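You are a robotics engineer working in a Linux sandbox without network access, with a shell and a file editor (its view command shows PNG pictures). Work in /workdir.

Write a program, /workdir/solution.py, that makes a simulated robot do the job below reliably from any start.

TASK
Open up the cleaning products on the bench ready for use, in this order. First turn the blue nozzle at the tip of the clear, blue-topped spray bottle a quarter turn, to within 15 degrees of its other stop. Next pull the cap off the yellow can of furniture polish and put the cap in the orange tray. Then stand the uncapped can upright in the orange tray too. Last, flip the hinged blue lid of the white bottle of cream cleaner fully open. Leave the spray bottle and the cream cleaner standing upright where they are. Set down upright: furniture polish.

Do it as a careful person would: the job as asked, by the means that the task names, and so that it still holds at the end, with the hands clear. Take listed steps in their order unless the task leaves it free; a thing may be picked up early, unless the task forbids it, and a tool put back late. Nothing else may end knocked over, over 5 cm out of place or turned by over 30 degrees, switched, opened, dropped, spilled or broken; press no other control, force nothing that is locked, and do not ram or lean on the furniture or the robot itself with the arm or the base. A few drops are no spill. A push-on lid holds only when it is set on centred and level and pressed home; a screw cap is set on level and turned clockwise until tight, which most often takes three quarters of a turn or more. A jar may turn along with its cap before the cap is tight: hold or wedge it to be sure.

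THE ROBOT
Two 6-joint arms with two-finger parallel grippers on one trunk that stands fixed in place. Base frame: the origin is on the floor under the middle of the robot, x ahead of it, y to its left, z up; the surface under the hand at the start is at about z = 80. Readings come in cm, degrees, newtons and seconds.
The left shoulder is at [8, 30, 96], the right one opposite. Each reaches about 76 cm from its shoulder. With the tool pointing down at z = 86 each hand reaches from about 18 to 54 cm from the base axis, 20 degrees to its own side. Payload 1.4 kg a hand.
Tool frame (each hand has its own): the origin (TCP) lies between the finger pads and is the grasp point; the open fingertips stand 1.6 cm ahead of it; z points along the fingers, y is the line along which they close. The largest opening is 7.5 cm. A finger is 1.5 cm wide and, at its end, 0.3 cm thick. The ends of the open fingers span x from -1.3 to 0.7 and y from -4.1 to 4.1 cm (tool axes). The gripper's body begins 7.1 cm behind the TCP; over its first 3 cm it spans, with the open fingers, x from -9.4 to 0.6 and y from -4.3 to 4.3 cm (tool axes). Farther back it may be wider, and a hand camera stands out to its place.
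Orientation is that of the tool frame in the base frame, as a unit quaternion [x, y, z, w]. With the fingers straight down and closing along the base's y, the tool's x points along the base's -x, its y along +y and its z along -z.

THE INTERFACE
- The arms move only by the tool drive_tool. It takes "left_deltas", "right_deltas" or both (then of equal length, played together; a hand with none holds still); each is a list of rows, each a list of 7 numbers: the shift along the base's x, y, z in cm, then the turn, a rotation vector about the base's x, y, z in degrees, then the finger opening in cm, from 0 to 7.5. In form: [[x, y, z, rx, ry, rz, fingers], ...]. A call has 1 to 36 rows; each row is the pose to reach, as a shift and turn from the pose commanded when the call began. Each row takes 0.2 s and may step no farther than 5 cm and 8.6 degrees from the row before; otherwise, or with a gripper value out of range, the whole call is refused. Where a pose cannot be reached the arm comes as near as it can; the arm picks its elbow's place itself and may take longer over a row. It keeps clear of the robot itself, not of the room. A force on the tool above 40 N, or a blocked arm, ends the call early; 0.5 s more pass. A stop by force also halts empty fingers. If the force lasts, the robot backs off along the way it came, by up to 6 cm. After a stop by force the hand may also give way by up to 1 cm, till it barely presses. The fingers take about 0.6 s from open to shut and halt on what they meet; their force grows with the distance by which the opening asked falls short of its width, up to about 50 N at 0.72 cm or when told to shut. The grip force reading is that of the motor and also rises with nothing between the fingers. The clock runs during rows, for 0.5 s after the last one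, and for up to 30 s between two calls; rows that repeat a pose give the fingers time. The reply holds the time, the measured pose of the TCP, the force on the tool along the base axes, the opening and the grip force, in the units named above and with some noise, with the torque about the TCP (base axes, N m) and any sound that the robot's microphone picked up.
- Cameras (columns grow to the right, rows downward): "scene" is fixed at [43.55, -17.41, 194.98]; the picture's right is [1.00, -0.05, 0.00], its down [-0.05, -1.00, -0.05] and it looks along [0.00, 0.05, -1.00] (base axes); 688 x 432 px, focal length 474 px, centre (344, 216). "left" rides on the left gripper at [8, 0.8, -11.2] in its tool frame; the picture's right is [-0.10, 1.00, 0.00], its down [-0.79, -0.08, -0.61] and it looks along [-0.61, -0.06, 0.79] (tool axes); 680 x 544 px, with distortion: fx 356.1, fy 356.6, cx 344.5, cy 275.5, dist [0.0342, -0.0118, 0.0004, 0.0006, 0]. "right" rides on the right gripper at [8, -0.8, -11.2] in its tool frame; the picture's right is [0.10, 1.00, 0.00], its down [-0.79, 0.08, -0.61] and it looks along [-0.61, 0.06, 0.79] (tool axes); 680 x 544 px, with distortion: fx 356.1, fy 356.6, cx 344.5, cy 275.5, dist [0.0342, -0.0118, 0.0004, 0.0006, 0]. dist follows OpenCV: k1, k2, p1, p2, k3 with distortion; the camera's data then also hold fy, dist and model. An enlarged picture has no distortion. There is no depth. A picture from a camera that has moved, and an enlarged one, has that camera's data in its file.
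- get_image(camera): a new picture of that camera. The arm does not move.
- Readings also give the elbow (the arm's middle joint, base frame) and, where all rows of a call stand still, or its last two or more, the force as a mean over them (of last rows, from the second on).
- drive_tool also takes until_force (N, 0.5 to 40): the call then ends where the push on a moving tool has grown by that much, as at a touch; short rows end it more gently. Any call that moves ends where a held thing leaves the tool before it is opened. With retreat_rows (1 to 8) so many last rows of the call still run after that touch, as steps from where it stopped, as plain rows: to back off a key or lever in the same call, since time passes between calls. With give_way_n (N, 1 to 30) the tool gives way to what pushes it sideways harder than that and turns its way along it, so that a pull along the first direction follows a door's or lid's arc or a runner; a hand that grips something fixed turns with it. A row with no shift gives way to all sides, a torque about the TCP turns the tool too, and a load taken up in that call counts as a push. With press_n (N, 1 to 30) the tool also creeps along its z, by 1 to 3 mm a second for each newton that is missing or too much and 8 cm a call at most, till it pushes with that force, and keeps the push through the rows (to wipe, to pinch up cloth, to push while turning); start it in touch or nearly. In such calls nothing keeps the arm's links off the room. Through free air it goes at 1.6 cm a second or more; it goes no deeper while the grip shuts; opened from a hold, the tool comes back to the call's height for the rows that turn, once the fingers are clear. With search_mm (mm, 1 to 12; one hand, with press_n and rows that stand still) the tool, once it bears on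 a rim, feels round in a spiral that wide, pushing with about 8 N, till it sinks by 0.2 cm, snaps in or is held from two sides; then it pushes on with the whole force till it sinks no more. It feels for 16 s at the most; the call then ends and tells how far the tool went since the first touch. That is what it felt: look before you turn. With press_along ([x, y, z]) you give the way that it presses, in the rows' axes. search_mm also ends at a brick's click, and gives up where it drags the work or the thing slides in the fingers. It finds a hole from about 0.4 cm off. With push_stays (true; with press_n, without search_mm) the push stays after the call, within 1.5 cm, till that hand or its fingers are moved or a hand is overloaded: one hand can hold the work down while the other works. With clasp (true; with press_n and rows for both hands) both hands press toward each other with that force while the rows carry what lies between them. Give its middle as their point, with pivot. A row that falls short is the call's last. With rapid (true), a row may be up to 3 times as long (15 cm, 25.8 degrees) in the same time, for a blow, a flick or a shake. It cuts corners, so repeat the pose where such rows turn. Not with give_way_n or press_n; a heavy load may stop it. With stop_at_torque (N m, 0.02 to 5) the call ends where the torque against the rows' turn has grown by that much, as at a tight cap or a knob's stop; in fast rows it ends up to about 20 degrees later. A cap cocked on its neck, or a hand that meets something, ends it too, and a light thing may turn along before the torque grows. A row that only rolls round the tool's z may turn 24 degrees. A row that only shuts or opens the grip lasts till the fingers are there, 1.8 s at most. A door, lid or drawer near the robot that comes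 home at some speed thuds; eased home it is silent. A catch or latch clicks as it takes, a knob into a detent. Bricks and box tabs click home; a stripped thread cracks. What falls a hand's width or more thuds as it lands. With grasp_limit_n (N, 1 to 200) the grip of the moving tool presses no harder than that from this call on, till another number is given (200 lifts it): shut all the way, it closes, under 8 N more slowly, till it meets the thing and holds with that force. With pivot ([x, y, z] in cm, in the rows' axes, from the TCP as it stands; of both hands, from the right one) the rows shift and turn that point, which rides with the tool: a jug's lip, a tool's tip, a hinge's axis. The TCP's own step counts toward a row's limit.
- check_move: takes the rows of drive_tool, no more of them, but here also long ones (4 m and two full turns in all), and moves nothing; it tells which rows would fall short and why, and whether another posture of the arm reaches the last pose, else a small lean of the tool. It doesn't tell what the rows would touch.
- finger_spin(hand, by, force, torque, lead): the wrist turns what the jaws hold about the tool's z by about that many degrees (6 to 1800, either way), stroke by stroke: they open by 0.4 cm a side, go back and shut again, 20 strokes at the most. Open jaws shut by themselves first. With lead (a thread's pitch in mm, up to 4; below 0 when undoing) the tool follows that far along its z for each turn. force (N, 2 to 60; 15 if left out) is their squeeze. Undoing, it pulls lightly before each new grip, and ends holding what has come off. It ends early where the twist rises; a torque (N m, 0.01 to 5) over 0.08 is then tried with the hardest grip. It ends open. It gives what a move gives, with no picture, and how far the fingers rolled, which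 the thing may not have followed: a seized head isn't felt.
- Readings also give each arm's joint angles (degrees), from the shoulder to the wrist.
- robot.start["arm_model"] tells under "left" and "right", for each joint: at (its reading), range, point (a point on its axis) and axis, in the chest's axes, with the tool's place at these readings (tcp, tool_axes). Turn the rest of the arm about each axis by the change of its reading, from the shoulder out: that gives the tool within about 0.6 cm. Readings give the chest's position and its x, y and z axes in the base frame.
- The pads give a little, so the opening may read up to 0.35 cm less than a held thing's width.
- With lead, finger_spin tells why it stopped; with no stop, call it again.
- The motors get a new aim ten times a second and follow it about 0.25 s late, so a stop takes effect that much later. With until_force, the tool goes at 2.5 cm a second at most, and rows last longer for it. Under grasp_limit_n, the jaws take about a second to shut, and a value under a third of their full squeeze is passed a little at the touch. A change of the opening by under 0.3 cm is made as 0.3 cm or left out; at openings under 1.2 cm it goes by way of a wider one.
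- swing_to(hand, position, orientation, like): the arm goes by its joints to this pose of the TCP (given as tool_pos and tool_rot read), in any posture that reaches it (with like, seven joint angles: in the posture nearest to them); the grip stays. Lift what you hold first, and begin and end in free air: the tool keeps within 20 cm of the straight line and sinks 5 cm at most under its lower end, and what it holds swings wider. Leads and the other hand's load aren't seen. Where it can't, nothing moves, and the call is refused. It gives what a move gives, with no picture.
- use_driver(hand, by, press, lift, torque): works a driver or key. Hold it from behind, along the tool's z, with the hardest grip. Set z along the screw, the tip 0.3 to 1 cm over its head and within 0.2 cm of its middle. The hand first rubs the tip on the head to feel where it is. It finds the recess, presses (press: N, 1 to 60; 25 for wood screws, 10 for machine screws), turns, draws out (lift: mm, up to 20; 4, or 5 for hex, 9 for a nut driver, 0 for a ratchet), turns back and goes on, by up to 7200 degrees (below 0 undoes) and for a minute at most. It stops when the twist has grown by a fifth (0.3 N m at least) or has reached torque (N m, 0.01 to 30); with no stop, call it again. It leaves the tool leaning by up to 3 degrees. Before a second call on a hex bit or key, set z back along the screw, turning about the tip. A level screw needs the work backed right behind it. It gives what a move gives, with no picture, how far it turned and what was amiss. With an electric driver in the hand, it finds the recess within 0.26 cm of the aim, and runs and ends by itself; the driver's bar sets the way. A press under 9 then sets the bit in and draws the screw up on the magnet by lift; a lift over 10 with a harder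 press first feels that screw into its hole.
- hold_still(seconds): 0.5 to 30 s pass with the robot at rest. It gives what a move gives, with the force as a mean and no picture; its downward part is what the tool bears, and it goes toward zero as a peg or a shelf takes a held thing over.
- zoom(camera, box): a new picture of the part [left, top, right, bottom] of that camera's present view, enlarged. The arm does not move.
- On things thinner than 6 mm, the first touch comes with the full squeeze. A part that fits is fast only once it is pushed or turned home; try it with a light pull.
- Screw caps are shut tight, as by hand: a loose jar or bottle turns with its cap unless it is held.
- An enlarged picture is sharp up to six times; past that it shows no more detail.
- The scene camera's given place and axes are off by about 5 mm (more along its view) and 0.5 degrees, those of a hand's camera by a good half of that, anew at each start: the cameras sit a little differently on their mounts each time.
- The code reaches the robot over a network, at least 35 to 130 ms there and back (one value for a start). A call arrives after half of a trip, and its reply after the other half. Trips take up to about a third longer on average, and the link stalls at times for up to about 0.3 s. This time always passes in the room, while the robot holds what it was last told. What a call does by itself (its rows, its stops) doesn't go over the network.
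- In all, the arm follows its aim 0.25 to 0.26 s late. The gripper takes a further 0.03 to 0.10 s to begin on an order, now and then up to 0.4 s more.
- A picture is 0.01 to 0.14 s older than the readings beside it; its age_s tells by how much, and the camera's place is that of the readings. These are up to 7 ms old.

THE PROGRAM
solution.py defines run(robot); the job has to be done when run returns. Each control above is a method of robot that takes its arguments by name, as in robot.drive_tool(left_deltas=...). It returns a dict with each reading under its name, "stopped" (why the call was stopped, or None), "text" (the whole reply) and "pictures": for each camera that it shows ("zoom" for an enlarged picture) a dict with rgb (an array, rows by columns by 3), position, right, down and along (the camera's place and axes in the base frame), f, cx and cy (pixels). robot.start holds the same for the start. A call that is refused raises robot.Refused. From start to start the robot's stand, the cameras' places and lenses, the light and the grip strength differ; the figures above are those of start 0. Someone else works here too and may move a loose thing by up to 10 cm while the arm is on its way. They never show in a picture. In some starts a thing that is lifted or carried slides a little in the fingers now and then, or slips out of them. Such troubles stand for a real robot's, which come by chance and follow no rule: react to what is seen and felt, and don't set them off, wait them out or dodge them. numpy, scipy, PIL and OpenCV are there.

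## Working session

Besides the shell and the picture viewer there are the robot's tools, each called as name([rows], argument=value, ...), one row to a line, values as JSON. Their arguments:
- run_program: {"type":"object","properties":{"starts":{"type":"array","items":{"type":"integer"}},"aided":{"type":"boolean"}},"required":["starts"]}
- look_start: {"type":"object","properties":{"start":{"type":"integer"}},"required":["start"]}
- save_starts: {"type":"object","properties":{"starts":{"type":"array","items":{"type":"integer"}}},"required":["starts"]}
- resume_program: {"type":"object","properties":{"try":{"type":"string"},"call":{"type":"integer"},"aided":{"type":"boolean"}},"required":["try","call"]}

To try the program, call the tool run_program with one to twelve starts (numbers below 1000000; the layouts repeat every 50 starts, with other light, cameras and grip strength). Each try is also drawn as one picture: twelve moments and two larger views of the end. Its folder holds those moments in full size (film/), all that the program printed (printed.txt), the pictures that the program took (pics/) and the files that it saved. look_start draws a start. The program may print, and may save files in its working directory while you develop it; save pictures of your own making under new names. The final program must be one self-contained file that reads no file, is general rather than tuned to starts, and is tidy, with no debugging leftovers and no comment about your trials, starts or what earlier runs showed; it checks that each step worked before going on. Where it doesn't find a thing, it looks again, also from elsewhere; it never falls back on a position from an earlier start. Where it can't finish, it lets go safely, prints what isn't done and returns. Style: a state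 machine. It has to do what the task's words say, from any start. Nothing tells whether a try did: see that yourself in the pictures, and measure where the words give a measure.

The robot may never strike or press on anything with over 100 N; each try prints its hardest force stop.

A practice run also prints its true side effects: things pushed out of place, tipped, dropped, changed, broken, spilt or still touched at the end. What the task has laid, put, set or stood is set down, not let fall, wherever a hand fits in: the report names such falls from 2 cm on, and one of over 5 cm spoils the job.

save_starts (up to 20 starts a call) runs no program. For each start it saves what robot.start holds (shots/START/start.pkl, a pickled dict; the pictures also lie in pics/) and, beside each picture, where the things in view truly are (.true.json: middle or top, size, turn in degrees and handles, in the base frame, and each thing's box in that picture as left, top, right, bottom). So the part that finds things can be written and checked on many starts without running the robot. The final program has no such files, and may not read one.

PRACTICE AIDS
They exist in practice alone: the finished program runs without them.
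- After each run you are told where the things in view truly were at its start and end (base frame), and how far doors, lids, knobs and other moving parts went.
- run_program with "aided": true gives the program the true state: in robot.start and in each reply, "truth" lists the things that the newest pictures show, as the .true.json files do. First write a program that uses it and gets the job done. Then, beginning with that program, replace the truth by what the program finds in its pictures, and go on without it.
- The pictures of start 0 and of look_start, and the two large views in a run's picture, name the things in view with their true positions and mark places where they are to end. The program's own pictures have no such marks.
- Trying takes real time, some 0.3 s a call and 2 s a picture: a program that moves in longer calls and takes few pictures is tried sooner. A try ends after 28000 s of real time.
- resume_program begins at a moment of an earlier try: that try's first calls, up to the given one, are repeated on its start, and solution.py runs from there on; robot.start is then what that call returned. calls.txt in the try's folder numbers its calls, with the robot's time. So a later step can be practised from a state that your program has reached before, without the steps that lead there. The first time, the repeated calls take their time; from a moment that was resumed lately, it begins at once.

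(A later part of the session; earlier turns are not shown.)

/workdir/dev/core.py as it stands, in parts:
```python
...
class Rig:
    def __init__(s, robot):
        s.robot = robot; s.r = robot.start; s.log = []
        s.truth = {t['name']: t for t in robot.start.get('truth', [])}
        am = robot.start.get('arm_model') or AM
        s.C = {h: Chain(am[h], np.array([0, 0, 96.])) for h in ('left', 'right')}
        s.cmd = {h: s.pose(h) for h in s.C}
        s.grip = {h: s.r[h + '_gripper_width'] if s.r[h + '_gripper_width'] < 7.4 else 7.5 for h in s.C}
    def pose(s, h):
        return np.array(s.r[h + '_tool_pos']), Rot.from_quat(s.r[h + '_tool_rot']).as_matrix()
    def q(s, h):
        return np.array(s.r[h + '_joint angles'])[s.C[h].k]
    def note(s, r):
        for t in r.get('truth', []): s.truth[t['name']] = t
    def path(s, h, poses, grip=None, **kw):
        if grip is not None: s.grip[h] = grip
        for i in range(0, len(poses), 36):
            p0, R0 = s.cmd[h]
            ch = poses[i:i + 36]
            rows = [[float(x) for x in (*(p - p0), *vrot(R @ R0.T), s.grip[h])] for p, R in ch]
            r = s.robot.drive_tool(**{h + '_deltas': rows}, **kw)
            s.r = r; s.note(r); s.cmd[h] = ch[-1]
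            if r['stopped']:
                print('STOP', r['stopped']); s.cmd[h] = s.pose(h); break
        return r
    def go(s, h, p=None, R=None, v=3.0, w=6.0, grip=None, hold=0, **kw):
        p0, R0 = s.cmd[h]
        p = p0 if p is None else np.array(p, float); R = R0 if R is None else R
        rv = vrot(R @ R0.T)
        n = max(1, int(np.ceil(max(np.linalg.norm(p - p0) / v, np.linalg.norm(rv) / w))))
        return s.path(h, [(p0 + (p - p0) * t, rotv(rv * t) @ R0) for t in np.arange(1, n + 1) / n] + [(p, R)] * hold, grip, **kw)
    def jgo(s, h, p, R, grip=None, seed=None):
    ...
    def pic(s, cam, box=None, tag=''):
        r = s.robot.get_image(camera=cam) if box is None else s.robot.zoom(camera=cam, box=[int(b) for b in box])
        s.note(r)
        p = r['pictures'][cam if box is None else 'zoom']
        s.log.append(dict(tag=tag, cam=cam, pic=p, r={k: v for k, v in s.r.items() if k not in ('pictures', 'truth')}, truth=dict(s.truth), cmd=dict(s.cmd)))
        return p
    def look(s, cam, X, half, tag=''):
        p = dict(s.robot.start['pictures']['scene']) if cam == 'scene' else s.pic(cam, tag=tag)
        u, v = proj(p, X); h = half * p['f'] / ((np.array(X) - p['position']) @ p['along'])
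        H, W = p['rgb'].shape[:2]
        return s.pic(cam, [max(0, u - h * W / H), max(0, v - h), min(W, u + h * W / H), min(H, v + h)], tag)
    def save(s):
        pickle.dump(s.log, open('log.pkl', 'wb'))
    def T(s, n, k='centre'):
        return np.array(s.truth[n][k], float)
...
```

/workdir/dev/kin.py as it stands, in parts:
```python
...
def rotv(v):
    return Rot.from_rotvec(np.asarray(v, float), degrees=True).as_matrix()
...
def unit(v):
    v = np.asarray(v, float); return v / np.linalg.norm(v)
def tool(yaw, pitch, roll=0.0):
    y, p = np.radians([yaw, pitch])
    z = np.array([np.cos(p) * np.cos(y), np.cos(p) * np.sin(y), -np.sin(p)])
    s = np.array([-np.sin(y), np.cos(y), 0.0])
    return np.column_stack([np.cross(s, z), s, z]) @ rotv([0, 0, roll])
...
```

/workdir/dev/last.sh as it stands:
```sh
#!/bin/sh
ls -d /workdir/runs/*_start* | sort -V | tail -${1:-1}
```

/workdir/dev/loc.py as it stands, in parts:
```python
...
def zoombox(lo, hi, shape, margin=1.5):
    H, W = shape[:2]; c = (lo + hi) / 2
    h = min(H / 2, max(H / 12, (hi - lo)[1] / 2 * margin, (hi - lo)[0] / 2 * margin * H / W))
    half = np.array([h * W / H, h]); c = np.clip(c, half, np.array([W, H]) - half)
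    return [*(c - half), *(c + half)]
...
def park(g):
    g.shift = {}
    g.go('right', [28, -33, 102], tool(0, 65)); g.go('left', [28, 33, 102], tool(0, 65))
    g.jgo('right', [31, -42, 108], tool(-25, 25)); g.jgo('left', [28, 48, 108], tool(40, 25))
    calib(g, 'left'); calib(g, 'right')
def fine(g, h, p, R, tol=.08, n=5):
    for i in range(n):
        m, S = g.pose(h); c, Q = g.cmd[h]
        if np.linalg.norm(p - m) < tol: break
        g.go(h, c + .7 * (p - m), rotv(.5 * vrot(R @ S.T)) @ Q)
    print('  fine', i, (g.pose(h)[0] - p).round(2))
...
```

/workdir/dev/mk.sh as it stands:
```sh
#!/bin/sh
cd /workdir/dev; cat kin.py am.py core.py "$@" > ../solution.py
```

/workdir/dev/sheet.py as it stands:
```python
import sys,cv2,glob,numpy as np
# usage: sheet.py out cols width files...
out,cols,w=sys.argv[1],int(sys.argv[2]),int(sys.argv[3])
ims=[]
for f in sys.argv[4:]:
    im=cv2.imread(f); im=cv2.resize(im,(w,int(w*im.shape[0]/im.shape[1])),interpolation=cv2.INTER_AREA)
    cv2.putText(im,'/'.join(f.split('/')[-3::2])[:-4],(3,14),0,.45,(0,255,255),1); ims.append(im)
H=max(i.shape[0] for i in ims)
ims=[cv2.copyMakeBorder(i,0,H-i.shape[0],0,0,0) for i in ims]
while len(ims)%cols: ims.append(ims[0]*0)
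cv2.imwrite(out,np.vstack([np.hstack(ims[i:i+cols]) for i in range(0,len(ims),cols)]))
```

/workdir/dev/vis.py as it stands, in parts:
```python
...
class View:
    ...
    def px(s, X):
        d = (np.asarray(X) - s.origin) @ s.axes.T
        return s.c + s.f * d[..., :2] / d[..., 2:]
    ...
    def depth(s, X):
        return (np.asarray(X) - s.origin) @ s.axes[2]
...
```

```bash
cd /workdir; R=$(dev/last.sh); cat $R/out.txt | sed 's/ q \[.*\] \[/ [/'; python3 dev/sheet.py pics/s.png 7 280 $(ls $R/pics/*zoom.png | tail -n +3)
```

```text
calib left [ 0.02 -0.   -0.4 ] [ 0.   0.3 -0.  -0.3]
calib right [ 0.1  -0.24 -0.36] [ 0.  -0.3 -0.   0.4]
 left p [ 55.55   8.52 109.98] lag [-0.17  0.38  0.06] [ 0.2 -0.8  0.3] F [-5.5, 0.6, -3.2] M [0.07, -0.01, 0.03] w 7.51 0.1 []
 right p [ 52.08 -11.99 106.25] lag [-0.19 -0.32 -0.15] [-0.3  0.2 -0.1] F [-4.0, -4.0, 2.2] M [-0.03, 0.13, 0.01] w 3.02 0.0 []
  locate  noz [ 67.11  -4.46 104.4 ] d [ 7.11  5.14 -2.  ] rot [-42.9 -16.7  23.7] err 0.032
 right p [ 62.8   -5.54 104.63] lag [-0.44 -0.05  0.23] [ 0.2 -0.4 -0.1] F [-8.2, -4.0, 0.7] M [0.08, -0.09, -0.06] w 3.02 0.1 []
  locate  noz [ 62.6   -8.69 105.4 ] d [-4.51 -4.24  1.  ] rot [  1.7  -2.4 -38.1] err 0.045
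 right p [ 58.91  -9.69 105.57] lag [-0.05  0.04 -1.16] [-0.9  0.4  0.1] F [1.7, 1.1, -0.7] M [-0.03, -0.1, -0.06] w 3.02 0.2 []
  locate  noz [ 63.21  -7.69 104.42] d [ 0.61  1.   -0.98] rot [ -1.9 -14.   23.1] err 0.060
 right p [ 59.24  -9.9  107.66] lag [-0.19 -0.17  0.04] [-0.5 -0.4  0.5] F [-6.6, -3.4, -4.2] M [-0.04, -0.09, -0.01] w 3.02 0.0 []
  locate  noz [ 62.76  -7.27 103.35] d [ 0.17  1.42 -2.05] rot [ 18.9 -24.9  20. ] err 0.066
  locate  noz [ 62.71  -7.11 103.28] d [ 0.11  1.58 -2.12] rot [ 21.4 -25.7  20.7] err 0.065
  fine 4 [ 0.14 -0.01  0.08]
 right p [ 62.45  -6.9  103.64] lag [ 0.01 -0.05  0.62] [ 0.3 -0.4  0.1] F [-4.0, -1.8, -0.4] M [0.04, -0.05, -0.03] w 3.02 0.1 []
     ([60.3, -9.5, 106.4], 0.0, None) ([60.3, -9.4, 102.8], -0.0, None) ([60.0, -14.9, 90.7], 0, -93.0)
 right p [ 62.44  -6.86 103.56] lag [-0.   -0.01  0.54] [ 0.2 -0.3  0. ] F [-1.4, -0.9, -0.8] M [0.04, -0.03, 0.01] w 0.0 22.4 []
     ([60.3, -9.5, 106.4], 0.0, None) ([60.3, -9.4, 102.8], -0.0, None) ([60.0, -14.9, 90.7], 0, -93.0)
 right p [ 62.54  -7.51 103.07] lag [ 0.2   0.02 -0.74] [-0.   1.2 -0.2] F [10.0, 4.1, -0.2] M [0.01, 0.09, 0.06] w 0.0 22.6 []
     ([60.3, -9.5, 106.4], 0.0, None) ([60.3, -9.4, 102.8], -0.0, None) ([60.0, -14.9, 90.7], 0, -93.0)
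 right p [ 62.2   -8.09 105.36] lag [-0.06  0.12  0.76] [ 0.6 -0.4  0.5] F [0.9, 0.7, 2.6] M [-0.02, 0.09, -0.05] w 0.0 22.8 []
     ([60.3, -9.6, 106.4], 0.0, None) ([60.3, -9.5, 102.9], -0.0, None) ([60.0, -14.9, 90.7], 0, -93.0)
 right p [ 62.08  -8.32 105.9 ] lag [-0.14  0.48  0.62] [ 0.2 -0.2  0.2] F [1.0, 0.7, 1.4] M [0.03, 0.09, -0.04] w 0.0 22.5 []
     ([60.3, -9.8, 106.5], 0.0, None) ([60.3, -9.7, 102.9], -0.0, None) ([60.0, -15.0, 90.7], 1, -93.0)
 right p [ 62.05  -8.43 105.95] lag [-0.17  0.37  0.67] [ 0.4 -0.7  0.4] F [-0.5, 0.2, 0.9] M [0.01, -0.01, 0.01] w 2.39 0.2 []
     ([60.3, -9.5, 106.4], 0.4, None) ([60.3, -9.4, 102.8], -0.0, None) ([60.0, -14.9, 90.7], 0, -93.0)
     ([60.3, -9.5, 106.4], 0.9, None) ([60.3, -9.4, 102.8], -0.0, None) ([60.0, -14.9, 90.7], 0, -92.0)
  locate  noz [ 63.29  -7.11 103.25] d [ 0.7   1.58 -2.15] rot [ 23.1 -26.7  18.3] err 0.067
  fine 4 [ 0.14 -0.   -0.07]
 right p [ 63.04  -6.89 103.46] lag [ 0.08 -0.12  0.57] [-0.1 -0.6 -0.1] F [-4.7, -3.2, -1.6] M [0.01, -0.09, -0.02] w 3.01 0.1 []
     ([60.3, -9.5, 106.4], 0.9, None) ([60.3, -9.4, 102.8], -0.0, None) ([60.0, -14.9, 90.7], 0, -92.0)
 right p [ 63.01  -6.84 103.45] lag [ 0.05 -0.07  0.56] [ 0.1 -0.5 -0.1] F [1.2, -1.1, 1.7] M [-0.04, -0.03, 0.05] w 0.0 29.2 []
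     ([60.3, -9.5, 106.4], 0.9, None) ([60.3, -9.4, 102.8], -0.0, None) ([60.0, -14.9, 90.7], 0, -92.0)
 right p [ 62.73  -7.42 102.9 ] lag [ 0.12  0.03 -0.8 ] [-0.3  1.1  0. ] F [2.2, 1.3, -0.1] M [0.04, 0.07, 0.04] w 0.0 28.6 []
     ([60.3, -9.5, 106.4], 0.9, None) ([60.3, -9.4, 102.8], -0.0, None) ([60.0, -14.9, 90.7], 0, -92.0)
 right p [ 62.36  -7.96 104.92] lag [0.08 0.17 0.42] [ 0.2 -0.1  0.3] F [1.9, -0.1, 1.2] M [0.0, 0.12, 0.01] w 0.0 28.6 []
     ([60.3, -9.6, 106.4], 0.9, None) ([60.3, -9.5, 102.9], -0.0, None) ([60.0, -14.9, 90.7], 0, -92.0)
 right p [ 61.86  -8.53 105.83] lag [-0.17  0.19  0.65] [ 0.6 -0.   0.3] F [-0.1, 1.2, 1.9] M [-0.02, 0.09, -0.07] w 0.0 29.2 []
     ([60.1, -9.9, 106.5], 1.0, None) ([60.2, -9.8, 103.0], -0.0, None) ([60.0, -15.1, 90.7], 1, -92.0)
 right p [ 61.85  -8.55 105.91] lag [-0.18  0.17  0.73] [ 0.6 -0.5  0.2] F [-1.2, 0.4, 2.2] M [-0.02, 0.03, 0.0] w 2.39 0.0 []
     ([60.3, -9.5, 106.4], 1.2, None) ([60.3, -9.4, 102.8], -0.0, None) ([60.0, -14.9, 90.7], 0, -92.0)
     ([60.2, -9.5, 106.4], 1.6, None) ([60.2, -9.4, 102.8], -0.0, None) ([60.0, -14.9, 90.7], 0, -92.0)
```

View /workdir/pics/s.png

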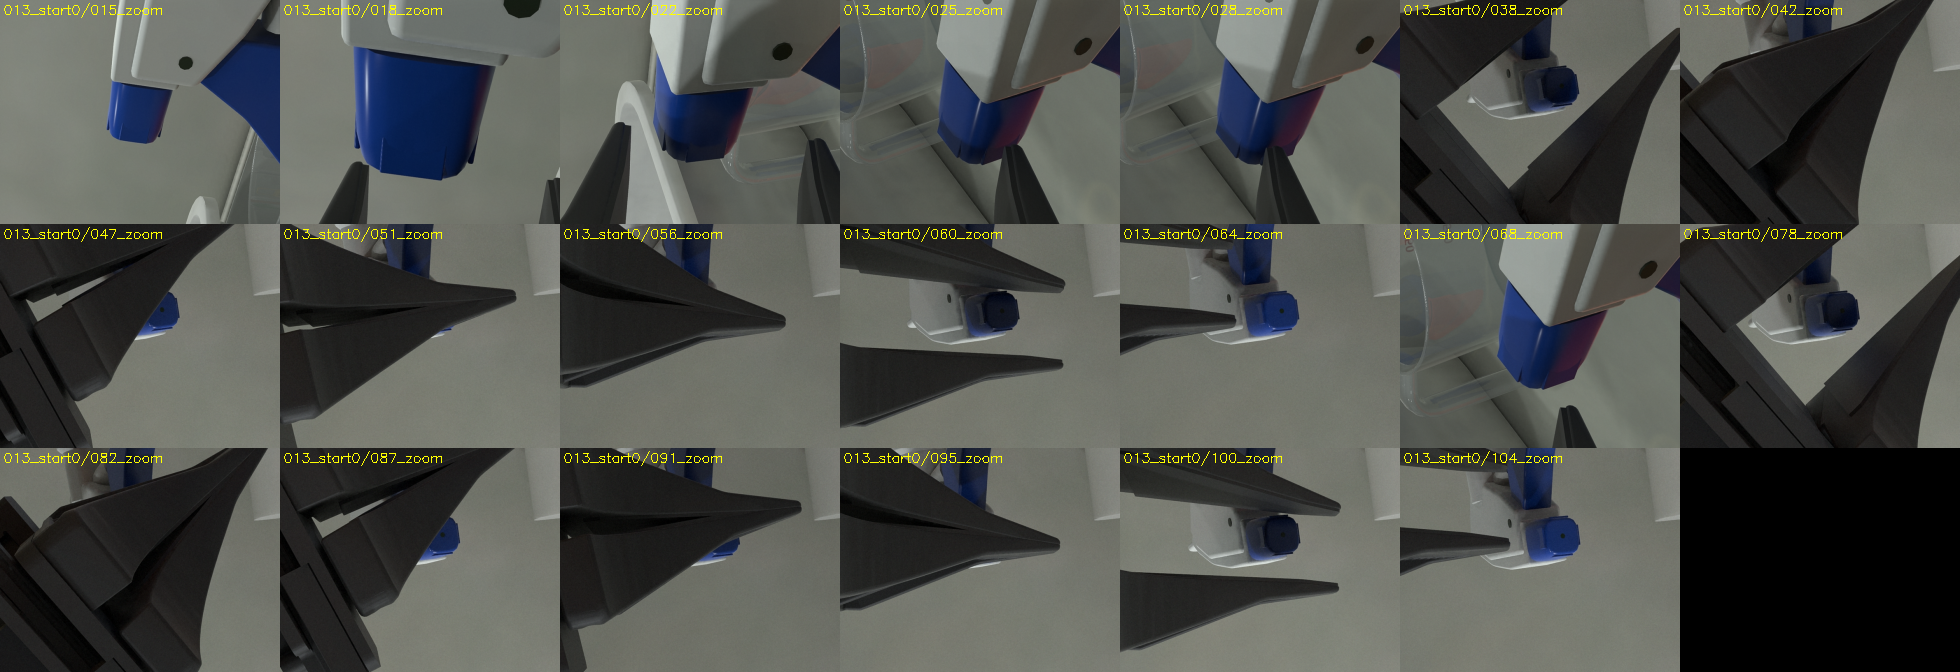

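```bash
cd /workdir/dev; python3 - <<'E'
s=open('core.py').read()
s=s.replace("            s.r = r; s.note(r); s.cmd[h] = ch[-1]\n","            s.r = r; s.note(r); s.cmd[h] = ch[-1]\n            s.moves.append((h, ch[-2:], p0, R0, s.pose(h), s.q(h), r[h + '_contact_force']))\n")
s=s.replace("s.log = []","s.log = []; s.moves = []")
s=s.replace("pickle.dump(s.log, open('log.pkl', 'wb'))","pickle.dump(s.log, open('log.pkl', 'wb')); pickle.dump((s.moves, s.robot.start.get('arm_model')), open('moves.pkl', 'wb'))")
open('core.py','w').write(s)
E
cat > e7.py <<'E'
def wide(g, h, X, half, tag):
    p, R = g.pose(h); P = dict(g.robot.start['pictures'][h])
    p0 = np.array(g.robot.start[h + '_tool_pos']); R0 = Rot.from_quat(g.robot.start[h + '_tool_rot']).as_matrix()
    for k in ('right', 'down', 'along'): P[k] = R @ R0.T @ P[k]
    P['position'] = p + R @ R0.T @ (P['position'] - p0)
    v = View(P); u = v.px(X); r = half * v.f[0] / v.depth(X)
    g.pic(h, zoombox(u - r, u + r, v.rgb.shape, 1), tag); g.log[-1]['shift'] = g.shift[h]
def run(robot):
    g = Rig(robot); park(g)
    noz = g.T('blue nozzle'); h = 'right'; mid = noz + [0, -1, -3.5]
    g.look('scene', mid, 9, 'spray')
    g.jgo('left', [42, 28, 112], tool(-20, 10, 0))
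    Rl = tool(-65, 25, 0); c = Rl @ np.array([8, 0, -11.2])
    g.jgo('left', noz + [-10, 30, 1] - c, Rl)
    wide(g, 'left', mid, 8, 'spray'); wide(g, 'left', noz, 4, 'spray')
    R0 = tool(15, 0, -90)
    g.jgo(h, [40, -25, 112], tool(15, 25, 0))
    R = tool(5, 25); g.jgo(h, mid - R @ unit([-.42, 0, .9]) * 22 - R @ [8, 0, -11.2], R); wide(g, h, mid, 8, 'spray')
    g.jgo(h, [42, -20, 110], tool(15, 10, -45))
    for p, d in ((0, 12), (0, 8), (0, 5), (-8, 5), (18, 5), (32, 5), (32, 9)):
        R = rotv([0, p, 0]) @ R0; t = noz + [0, 0, 1] - R[:, 2] * d
        g.go(h, t, R, grip=4); fine(g, h, t, R, n=2)
        wide(g, h, mid, 9, 'spray')
    g.save()
E
./mk.sh vis.py loc.py e7.py
```

```text
(no output)
```

run_program(starts=[1,4,9], aided=true)

```text
start 1: the program ran to its end; ended at 39 s after 43 calls; force stops 0; side effects: none; picture: runs/014_start1/film.png
truly, at the start (base frame, cm): blue nozzle middle [65.0, -9.6, 106.4], turned to 0.0 degrees (shut 0.0, open 90.0); furniture polish can middle [52.0, 1.0, 89.7], turned -90.0 degrees; tray top [58.0, 20.0, 80.4], turned 0.0 degrees; cream cleaner flip lid middle [62.0, -39.0, 101.0], turned to -0.0 degrees (shut 0.0, open 150.0); plastic tray middle [58.0, 20.0, 82.6], turned 0.0 degrees; cream cleaner middle [62.0, -39.0, 90.3], turned -90.0 degrees; checked cloth middle [63.4, 21.0, 80.7], its own corners [[69.6, 27.7, 80.9], [69.2, 28.0, 81.0], [69.4, 26.2, 81.3], [68.9, 26.1, 81.3]], 26% lying open; blue-topped spray bottle middle [65.0, -15.0, 90.7], turned -90.0 degrees; lid middle [52.0, 1.0, 99.0], turned -90.0 degrees; spray head middle [65.0, -14.8, 94.1], turned -90.0 degrees; blue trigger middle [65.0, -9.5, 102.8], turned to -0.0 degrees (shut 0.0, open 30.0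); top drawer middle [69.0, 37.0, 68.6], slid to 0.0 (shut 0.0, open 47.5); second drawer middle [69.0, 37.0, 56.4], slid to 0.0 (shut 0.0, open 47.5)
truly, at the end (base frame, cm): blue nozzle middle [65.0, -9.6, 106.4], turned to 0.0 degrees (shut 0.0, open 90.0); furniture polish can middle [52.0, 1.0, 89.7], turned -90.0 degrees; tray top [58.0, 20.0, 80.4], turned 0.0 degrees; cream cleaner flip lid middle [62.0, -39.0, 101.0], turned to -0.0 degrees (shut 0.0, open 150.0); spray head middle [65.0, -14.8, 94.1], turned -90.0 degrees; blue trigger middle [65.0, -9.5, 102.8], turned to -0.0 degrees (shut 0.0, open 30.0); lid middle [52.0, 1.0, 99.0], turned -90.0 degrees; blue-topped spray bottle middle [65.0, -15.0, 90.7], turned -90.0 degrees; plastic tray middle [58.0, 20.0, 82.6], turned 0.0 degrees; checked cloth middle [63.4, 21.0, 80.7], its own corners [[69.6, 27.7, 80.9], [69.2, 28.0, 81.0], [69.4, 26.2, 81.3], [68.9, 26.1, 81.3]], 26% lying open; cream cleaner middle [62.0, -39.0, 90.3], turned -90.0 degrees; measuring jug middle [92.5, 15.0, 87.2], turned 110.0 degrees
truly, parts that move: blue nozzle turns from 0 (shut) to 90 (open) degrees: 0 at the start, 0 to 0 on the way, 0 at the end; cream cleaner flip lid turns from 0 (shut) to 150 (open) degrees: -0 at the start, -0 to -0 on the way, -0 at the end; blue trigger turns from 0 (shut) to 30 (open) degrees: -0 at the start, -0 to -0 on the way, -0 at the end; top drawer slides from 0 (shut) to 475 (open) mm: 0 at the start, 0 to 0 on the way, 0 at the end; second drawer slides from 0 (shut) to 475 (open) mm: 0 at the start, 0 to 0 on the way, 0 at the end

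start 4: the program ran to its end; ended at 39 s after 42 calls; force stops 0; side effects: none; picture: runs/014_start4/film.png
truly, at the start (base frame, cm): blue nozzle middle [60.0, -4.6, 106.4], turned to 0.0 degrees (shut 0.0, open 90.0); furniture polish can middle [47.0, 6.0, 89.7], turned -90.0 degrees; tray top [53.0, 25.0, 80.4], turned 0.0 degrees; cream cleaner flip lid middle [57.0, -34.0, 101.0], turned to -0.0 degrees (shut 0.0, open 150.0); plastic tray middle [53.0, 25.0, 82.6], turned 0.0 degrees; cream cleaner middle [57.0, -34.0, 90.3], turned -90.0 degrees; checked cloth middle [58.4, 26.0, 80.7], its own corners [[64.6, 32.7, 80.9], [64.2, 33.0, 81.0], [64.4, 31.2, 81.3], [63.9, 31.1, 81.3]], 26% lying open; lid middle [47.0, 6.0, 99.0], turned -90.0 degrees; blue-topped spray bottle middle [60.0, -10.0, 90.7], turned -90.0 degrees; spray head middle [60.0, -9.8, 94.1], turned -90.0 degrees; blue trigger middle [60.0, -4.5, 102.8], turned to -0.0 degrees (shut 0.0, open 30.0); second drawer middle [64.0, 42.0, 56.4], slid to 0.0 (shut 0.0, open 47.5); sponge middle [84.0, -26.0, 81.6]
truly, at the end (base frame, cm): blue nozzle middle [60.0, -4.6, 106.4], turned to 0.0 degrees (shut 0.0, open 90.0); furniture polish can middle [47.0, 6.0, 89.7], turned -90.0 degrees; tray top [53.0, 25.0, 80.4], turned 0.0 degrees; cream cleaner flip lid middle [57.0, -34.0, 101.0], turned to -0.0 degrees (shut 0.0, open 150.0); spray head middle [60.0, -9.8, 94.1], turned -90.0 degrees; blue trigger middle [60.0, -4.5, 102.8], turned to -0.0 degrees (shut 0.0, open 30.0); lid middle [47.0, 6.0, 99.0], turned -90.0 degrees; blue-topped spray bottle middle [60.0, -10.0, 90.7], turned -90.0 degrees; plastic tray middle [53.0, 25.0, 82.6], turned 0.0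 degrees; checked cloth middle [58.4, 26.0, 80.7], its own corners [[64.6, 32.7, 80.9], [64.2, 33.0, 81.0], [64.4, 31.2, 81.3], [63.9, 31.1, 81.3]], 26% lying open; cream cleaner middle [57.0, -34.0, 90.3], turned -90.0 degrees; measuring jug middle [87.5, 20.0, 87.2], turned 110.0 degrees
truly, parts that move: blue nozzle turns from 0 (shut) to 90 (open) degrees: 0 at the start, 0 to 0 on the way, 0 at the end; cream cleaner flip lid turns from 0 (shut) to 150 (open) degrees: -0 at the start, -0 to -0 on the way, -0 at the end; blue trigger turns from 0 (shut) to 30 (open) degrees: -0 at the start, -0 to -0 on the way, -0 at the end; second drawer slides from 0 (shut) to 475 (open) mm: 0 at the start, 0 to 0 on the way, 0 at the end

start 9: the program ran to its end; ended at 40 s after 42 calls; force stops 0; side effects: none; picture: runs/014_start9/film.png
truly, at the start (base frame, cm): blue nozzle middle [55.0, 0.4, 106.4], turned to 0.0 degrees (shut 0.0, open 90.0); furniture polish can middle [42.0, 11.0, 89.7], turned -90.0 degrees; tray top [48.0, 30.0, 80.4], turned 0.0 degrees; cream cleaner flip lid middle [52.0, -29.0, 101.0], turned to -0.0 degrees (shut 0.0, open 150.0); plastic tray middle [48.0, 30.0, 82.6], turned 0.0 degrees; checked cloth middle [53.4, 31.0, 80.7], its own corners [[59.6, 37.7, 80.9], [59.2, 38.0, 81.0], [59.4, 36.2, 81.3], [58.9, 36.1, 81.3]], 26% lying open; cream cleaner middle [52.0, -29.0, 90.3], turned -90.0 degrees; lid middle [42.0, 11.0, 99.0], turned -90.0 degrees; blue-topped spray bottle middle [55.0, -5.0, 90.7], turned -90.0 degrees; blue trigger middle [55.0, 0.5, 102.8], turned to -0.0 degrees (shut 0.0, open 30.0); spray head middle [55.0, -4.8, 94.1], turned -90.0 degrees; second drawer middle [59.0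, 47.0, 56.4], slid to 0.0 (shut 0.0, open 47.5); measuring jug middle [82.5, 25.0, 87.2], turned 110.0 degrees
truly, at the end (base frame, cm): blue nozzle middle [55.0, 0.4, 106.4], turned to 0.0 degrees (shut 0.0, open 90.0); furniture polish can middle [42.0, 11.0, 89.7], turned -90.0 degrees; tray top [48.0, 30.0, 80.4], turned 0.0 degrees; cream cleaner flip lid middle [52.0, -29.0, 101.0], turned to -0.0 degrees (shut 0.0, open 150.0); spray head middle [55.0, -4.8, 94.1], turned -90.0 degrees; blue trigger middle [55.0, 0.5, 102.8], turned to -0.0 degrees (shut 0.0, open 30.0); lid middle [42.0, 11.0, 99.0], turned -90.0 degrees; blue-topped spray bottle middle [55.0, -5.0, 90.7], turned -90.0 degrees; plastic tray middle [48.0, 30.0, 82.6], turned 0.0 degrees; checked cloth middle [53.4, 31.0, 80.7], its own corners [[59.6, 37.7, 80.9], [59.2, 38.0, 81.0], [59.4, 36.2, 81.3], [58.9, 36.1, 81.3]], 26% lying open; cream cleaner middle [52.0, -29.0, 90.3], turned -90.0 degrees; measuring jug middle [82.5, 25.0, 87.2], turned 110.0 degrees
truly, parts that move: blue nozzle turns from 0 (shut) to 90 (open) degrees: 0 at the start, 0 to 0 on the way, 0 at the end; cream cleaner flip lid turns from 0 (shut) to 150 (open) degrees: -0 at the start, -0 to -0 on the way, -0 at the end; blue trigger turns from 0 (shut) to 30 (open) degrees: -0 at the start, -0 to -0 on the way, -0 at the end; second drawer slides from 0 (shut) to 475 (open) mm: 0 at the start, 0 to 0 on the way, 0 at the end
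```

```bash
cd /workdir; python3 dev/sheet.py pics/s.png 6 320 $(for R in $(dev/last.sh 3); do ls $R/pics/*zoom.png | sed -n '3p;4p;6p;8p;9p;12p'; done)
```

```text
(no output)
```

View /workdir/pics/s.png

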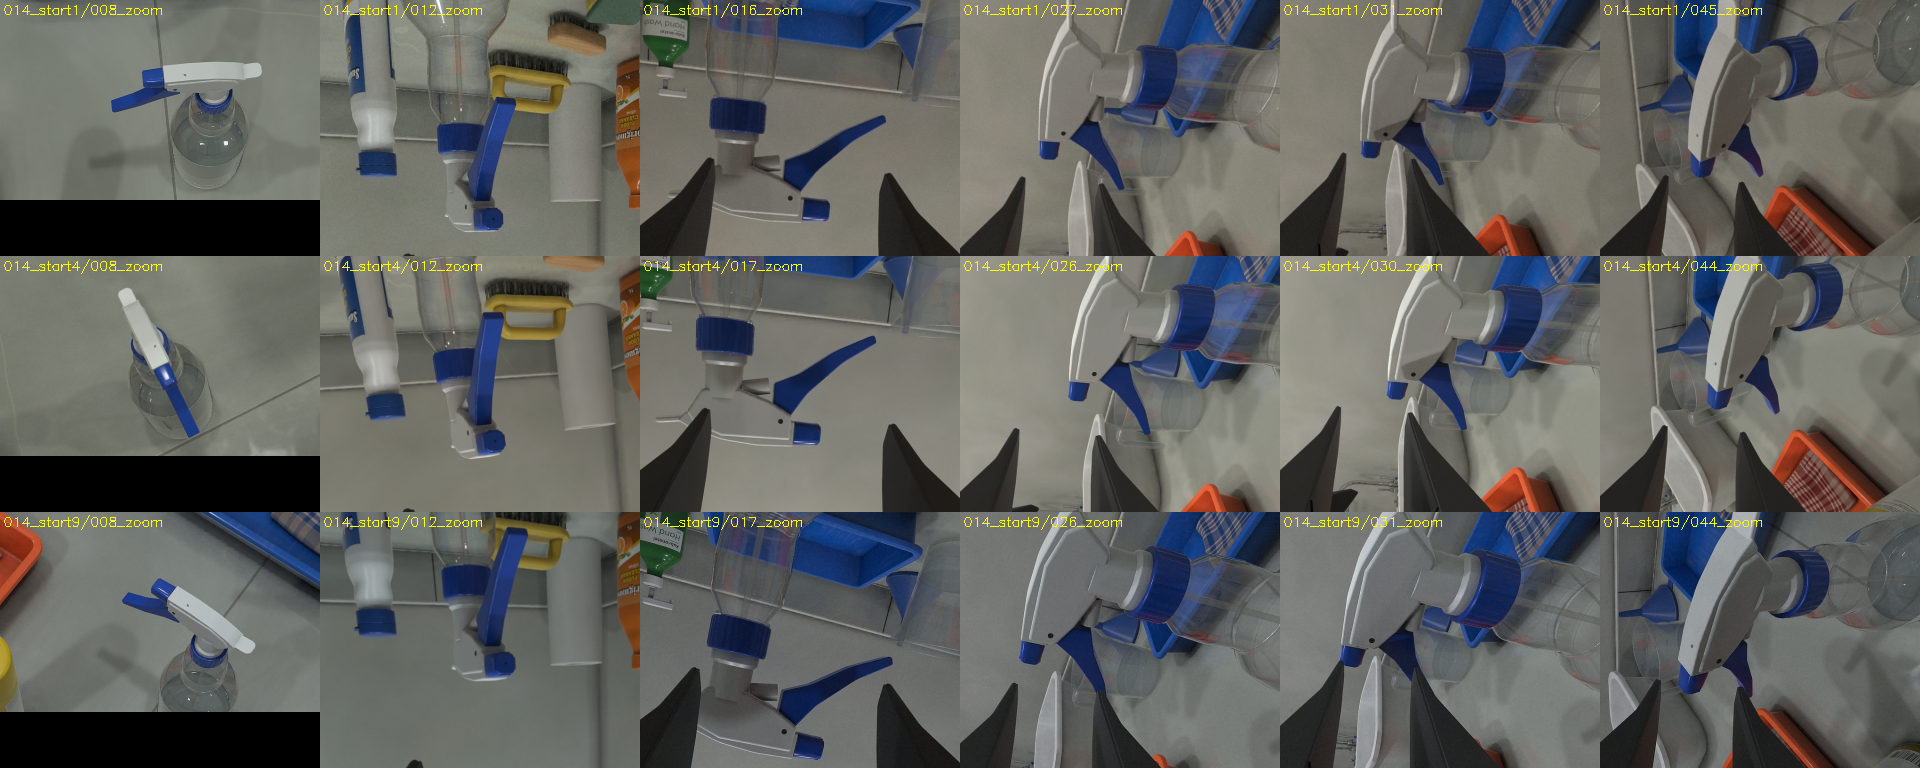

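```bash
cd /workdir; ls; ls dev runs; cat mk.sh; cat dev/kin.py dev/core.py
```

```text
dev
mont.py
pics
runs
shots
solution.py
start0
tab.py
dev:
am.py
core.py
dims.py
e1.py
e2.py
e3.py
e4.py
e5.py
e6.py
e7.py
kin.py
last.sh
loc.py
mk.sh
ov.py
reach.py
reach2.py
sheet.py
tips.py
vis.py

runs:
002_start1
004_start3
005_start0
006_start0
007_start0
007_start1
007_start2
007_start9
008_start0
009_start0
010_start0
011_start0
012_start0
013_start0
014_start1
014_start4
014_start9
import numpy as np
from scipy.spatial.transform import Rotation as Rot

def rotv(v):
    return Rot.from_rotvec(np.asarray(v, float), degrees=True).as_matrix()
def vrot(R):
    return Rot.from_matrix(R).as_rotvec(degrees=True)
def unit(v):
    v = np.asarray(v, float); return v / np.linalg.norm(v)
def tool(yaw, pitch, roll=0.0):
    y, p = np.radians([yaw, pitch])
    z = np.array([np.cos(p) * np.cos(y), np.cos(p) * np.sin(y), -np.sin(p)])
    s = np.array([-np.sin(y), np.cos(y), 0.0])
    return np.column_stack([np.cross(s, z), s, z]) @ rotv([0, 0, roll])
def rod(a, t):
    K = np.array([[0, -a[2], a[1]], [a[2], 0, -a[0]], [-a[1], a[0], 0]])
    return np.eye(3) + np.sin(t) * K + (1 - np.cos(t)) * K @ K
class Chain:
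    def __init__(self, m, chest):
        k = [i for i, a in enumerate(m['axis']) if np.linalg.norm(a) > .5]
        self.k = k
        self.at = np.array(m['at'])[k]
        self.lo, self.hi = np.array(m['range'])[k].T
        self.pt = np.array(m['point'])[k] + chest
        self.ax = np.array([unit(m['axis'][i]) for i in k])
        self.tcp = np.array(m['tcp']) + chest
        self.R0 = Rot.from_matrix(np.array(m['tool_axes']).T).as_matrix()
    def fk(self, q):
        R, t = np.eye(3), np.zeros(3)
        P, A = [], []
        for p, a, d in zip(self.pt, self.ax, np.radians(q - self.at)):
            P.append(R @ p + t); A.append(R @ a)
            S = rod(a, d)
            t = t + R @ (p - S @ p); R = R @ S
        return R @ self.tcp + t, R @ self.R0, np.array(P), np.array(A)
    def jac(self, q):
        x, S, P, A = self.fk(q)
        return np.vstack([np.cross(A, x - P).T, A.T])
    def ik(self, p, R, q=None, n=40):
        q = np.array([0, 30, 80, -10, 90, 0.]) if q is None else np.array(q, float)
        for _ in range(n):
            x, S, P, A = self.fk(q)
            e = np.r_[p - x, 20 * np.radians(vrot(R @ S.T))]
            if np.linalg.norm(e) < .02: break
            J = np.vstack([np.cross(A, x - P).T, 20 * A.T])
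            d = np.degrees(np.linalg.solve(J.T @ J + .5 * np.eye(6), J.T @ e))
            q = np.clip(q + d * min(1, 25 / np.abs(d).max()), self.lo, self.hi)
        return q, np.linalg.norm(e)
    def margin(self, q):
        lo = self.lo.copy(); lo[2] = 16
        return min((q - lo).min(), (self.hi - q).min())
import pickle
class Rig:
    def __init__(s, robot):
        s.robot = robot; s.r = robot.start; s.log = []; s.moves = []
        s.truth = {t['name']: t for t in robot.start.get('truth', [])}
        am = robot.start.get('arm_model') or AM
        s.C = {h: Chain(am[h], np.array([0, 0, 96.])) for h in ('left', 'right')}
        s.cmd = {h: s.pose(h) for h in s.C}
        s.grip = {h: s.r[h + '_gripper_width'] if s.r[h + '_gripper_width'] < 7.4 else 7.5 for h in s.C}
    def pose(s, h):
        return np.array(s.r[h + '_tool_pos']), Rot.from_quat(s.r[h + '_tool_rot']).as_matrix()
    def q(s, h):
        return np.array(s.r[h + '_joint angles'])[s.C[h].k]
    def note(s, r):
        for t in r.get('truth', []): s.truth[t['name']] = t
    def path(s, h, poses, grip=None, **kw):
        if grip is not None: s.grip[h] = grip
        for i in range(0, len(poses), 36):
            p0, R0 = s.cmd[h]
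            ch = poses[i:i + 36]
            rows = [[float(x) for x in (*(p - p0), *vrot(R @ R0.T), s.grip[h])] for p, R in ch]
            r = s.robot.drive_tool(**{h + '_deltas': rows}, **kw)
            s.r = r; s.note(r); s.cmd[h] = ch[-1]
            s.moves.append((h, ch[-2:], p0, R0, s.pose(h), s.q(h), r[h + '_contact_force']))
            if r['stopped']:
                print('STOP', r['stopped']); s.cmd[h] = s.pose(h); break
        return r
    def go(s, h, p=None, R=None, v=3.0, w=6.0, grip=None, hold=0, **kw):
        p0, R0 = s.cmd[h]
        p = p0 if p is None else np.array(p, float); R = R0 if R is None else R
        rv = vrot(R @ R0.T)
        n = max(1, int(np.ceil(max(np.linalg.norm(p - p0) / v, np.linalg.norm(rv) / w))))
        return s.path(h, [(p0 + (p - p0) * t, rotv(rv * t) @ R0) for t in np.arange(1, n + 1) / n] + [(p, R)] * hold, grip, **kw)
    def jgo(s, h, p, R, grip=None, seed=None):
        C = s.C[h]; q0, _ = C.ik(*s.cmd[h], s.q(h)); q1, e = C.ik(np.array(p, float), R, q0 if seed is None else seed)
        if e > .2: print('UNREACH', e)
        n = 2
        while True:
            P = [C.fk(q0 + (q1 - q0) * t)[:2] for t in np.arange(n + 1) / n]
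            if all(np.linalg.norm(a[0] - b[0]) < 3.5 and np.linalg.norm(vrot(a[1] @ b[1].T)) < 7 for a, b in zip(P, P[1:])): break
            n += 1
        return s.path(h, P[1:], grip)
    def settle(s, h, p, R, n=2):
        for _ in range(n):
            m, S = s.pose(h); c, Q = s.cmd[h]
            s.go(h, c + p - m, R @ S.T @ Q, hold=1)
    def show(s, h, tag=''):
        m, S = s.pose(h); c, Q = s.cmd[h]; r = s.r
        print(tag, h, 'p', m.round(2), 'lag', (m - c).round(2), vrot(S @ Q.T).round(1), 'F', r[h + '_contact_force'], 'M', r[h + '_moment'], 'w', r[h + '_gripper_width'], r[h + '_grip_force'], 'q', s.q(h), [v for k, v in r.items() if 'sound' in k or 'hear' in k])
    def pic(s, cam, box=None, tag=''):
        r = s.robot.get_image(camera=cam) if box is None else s.robot.zoom(camera=cam, box=[int(b) for b in box])
        s.note(r)
        p = r['pictures'][cam if box is None else 'zoom']
        s.log.append(dict(tag=tag, cam=cam, pic=p, r={k: v for k, v in s.r.items() if k not in ('pictures', 'truth')}, truth=dict(s.truth), cmd=dict(s.cmd)))
        return p
    def look(s, cam, X, half, tag=''):
        p = dict(s.robot.start['pictures']['scene']) if cam == 'scene' else s.pic(cam, tag=tag)
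        u, v = proj(p, X); h = half * p['f'] / ((np.array(X) - p['position']) @ p['along'])
        H, W = p['rgb'].shape[:2]
        return s.pic(cam, [max(0, u - h * W / H), max(0, v - h), min(W, u + h * W / H), min(H, v + h)], tag)
    def save(s):
        pickle.dump(s.log, open('log.pkl', 'wb')); pickle.dump((s.moves, s.robot.start.get('arm_model')), open('moves.pkl', 'wb'))
    def T(s, n, k='centre'):
        return np.array(s.truth[n][k], float)
def proj(p, X):
    d = np.array(X) - p['position']
    z = d @ p['along']
    return p['cx'] + p['f'] * (d @ p['right']) / z, p['cy'] + p['f'] * (d @ p['down']) / z
_out = open('out.txt', 'w')
def print(*a):
    _out.write(' '.join(str(x) for x in a) + '\n'); _out.flush()cat: mk.sh: No such file or directory
```

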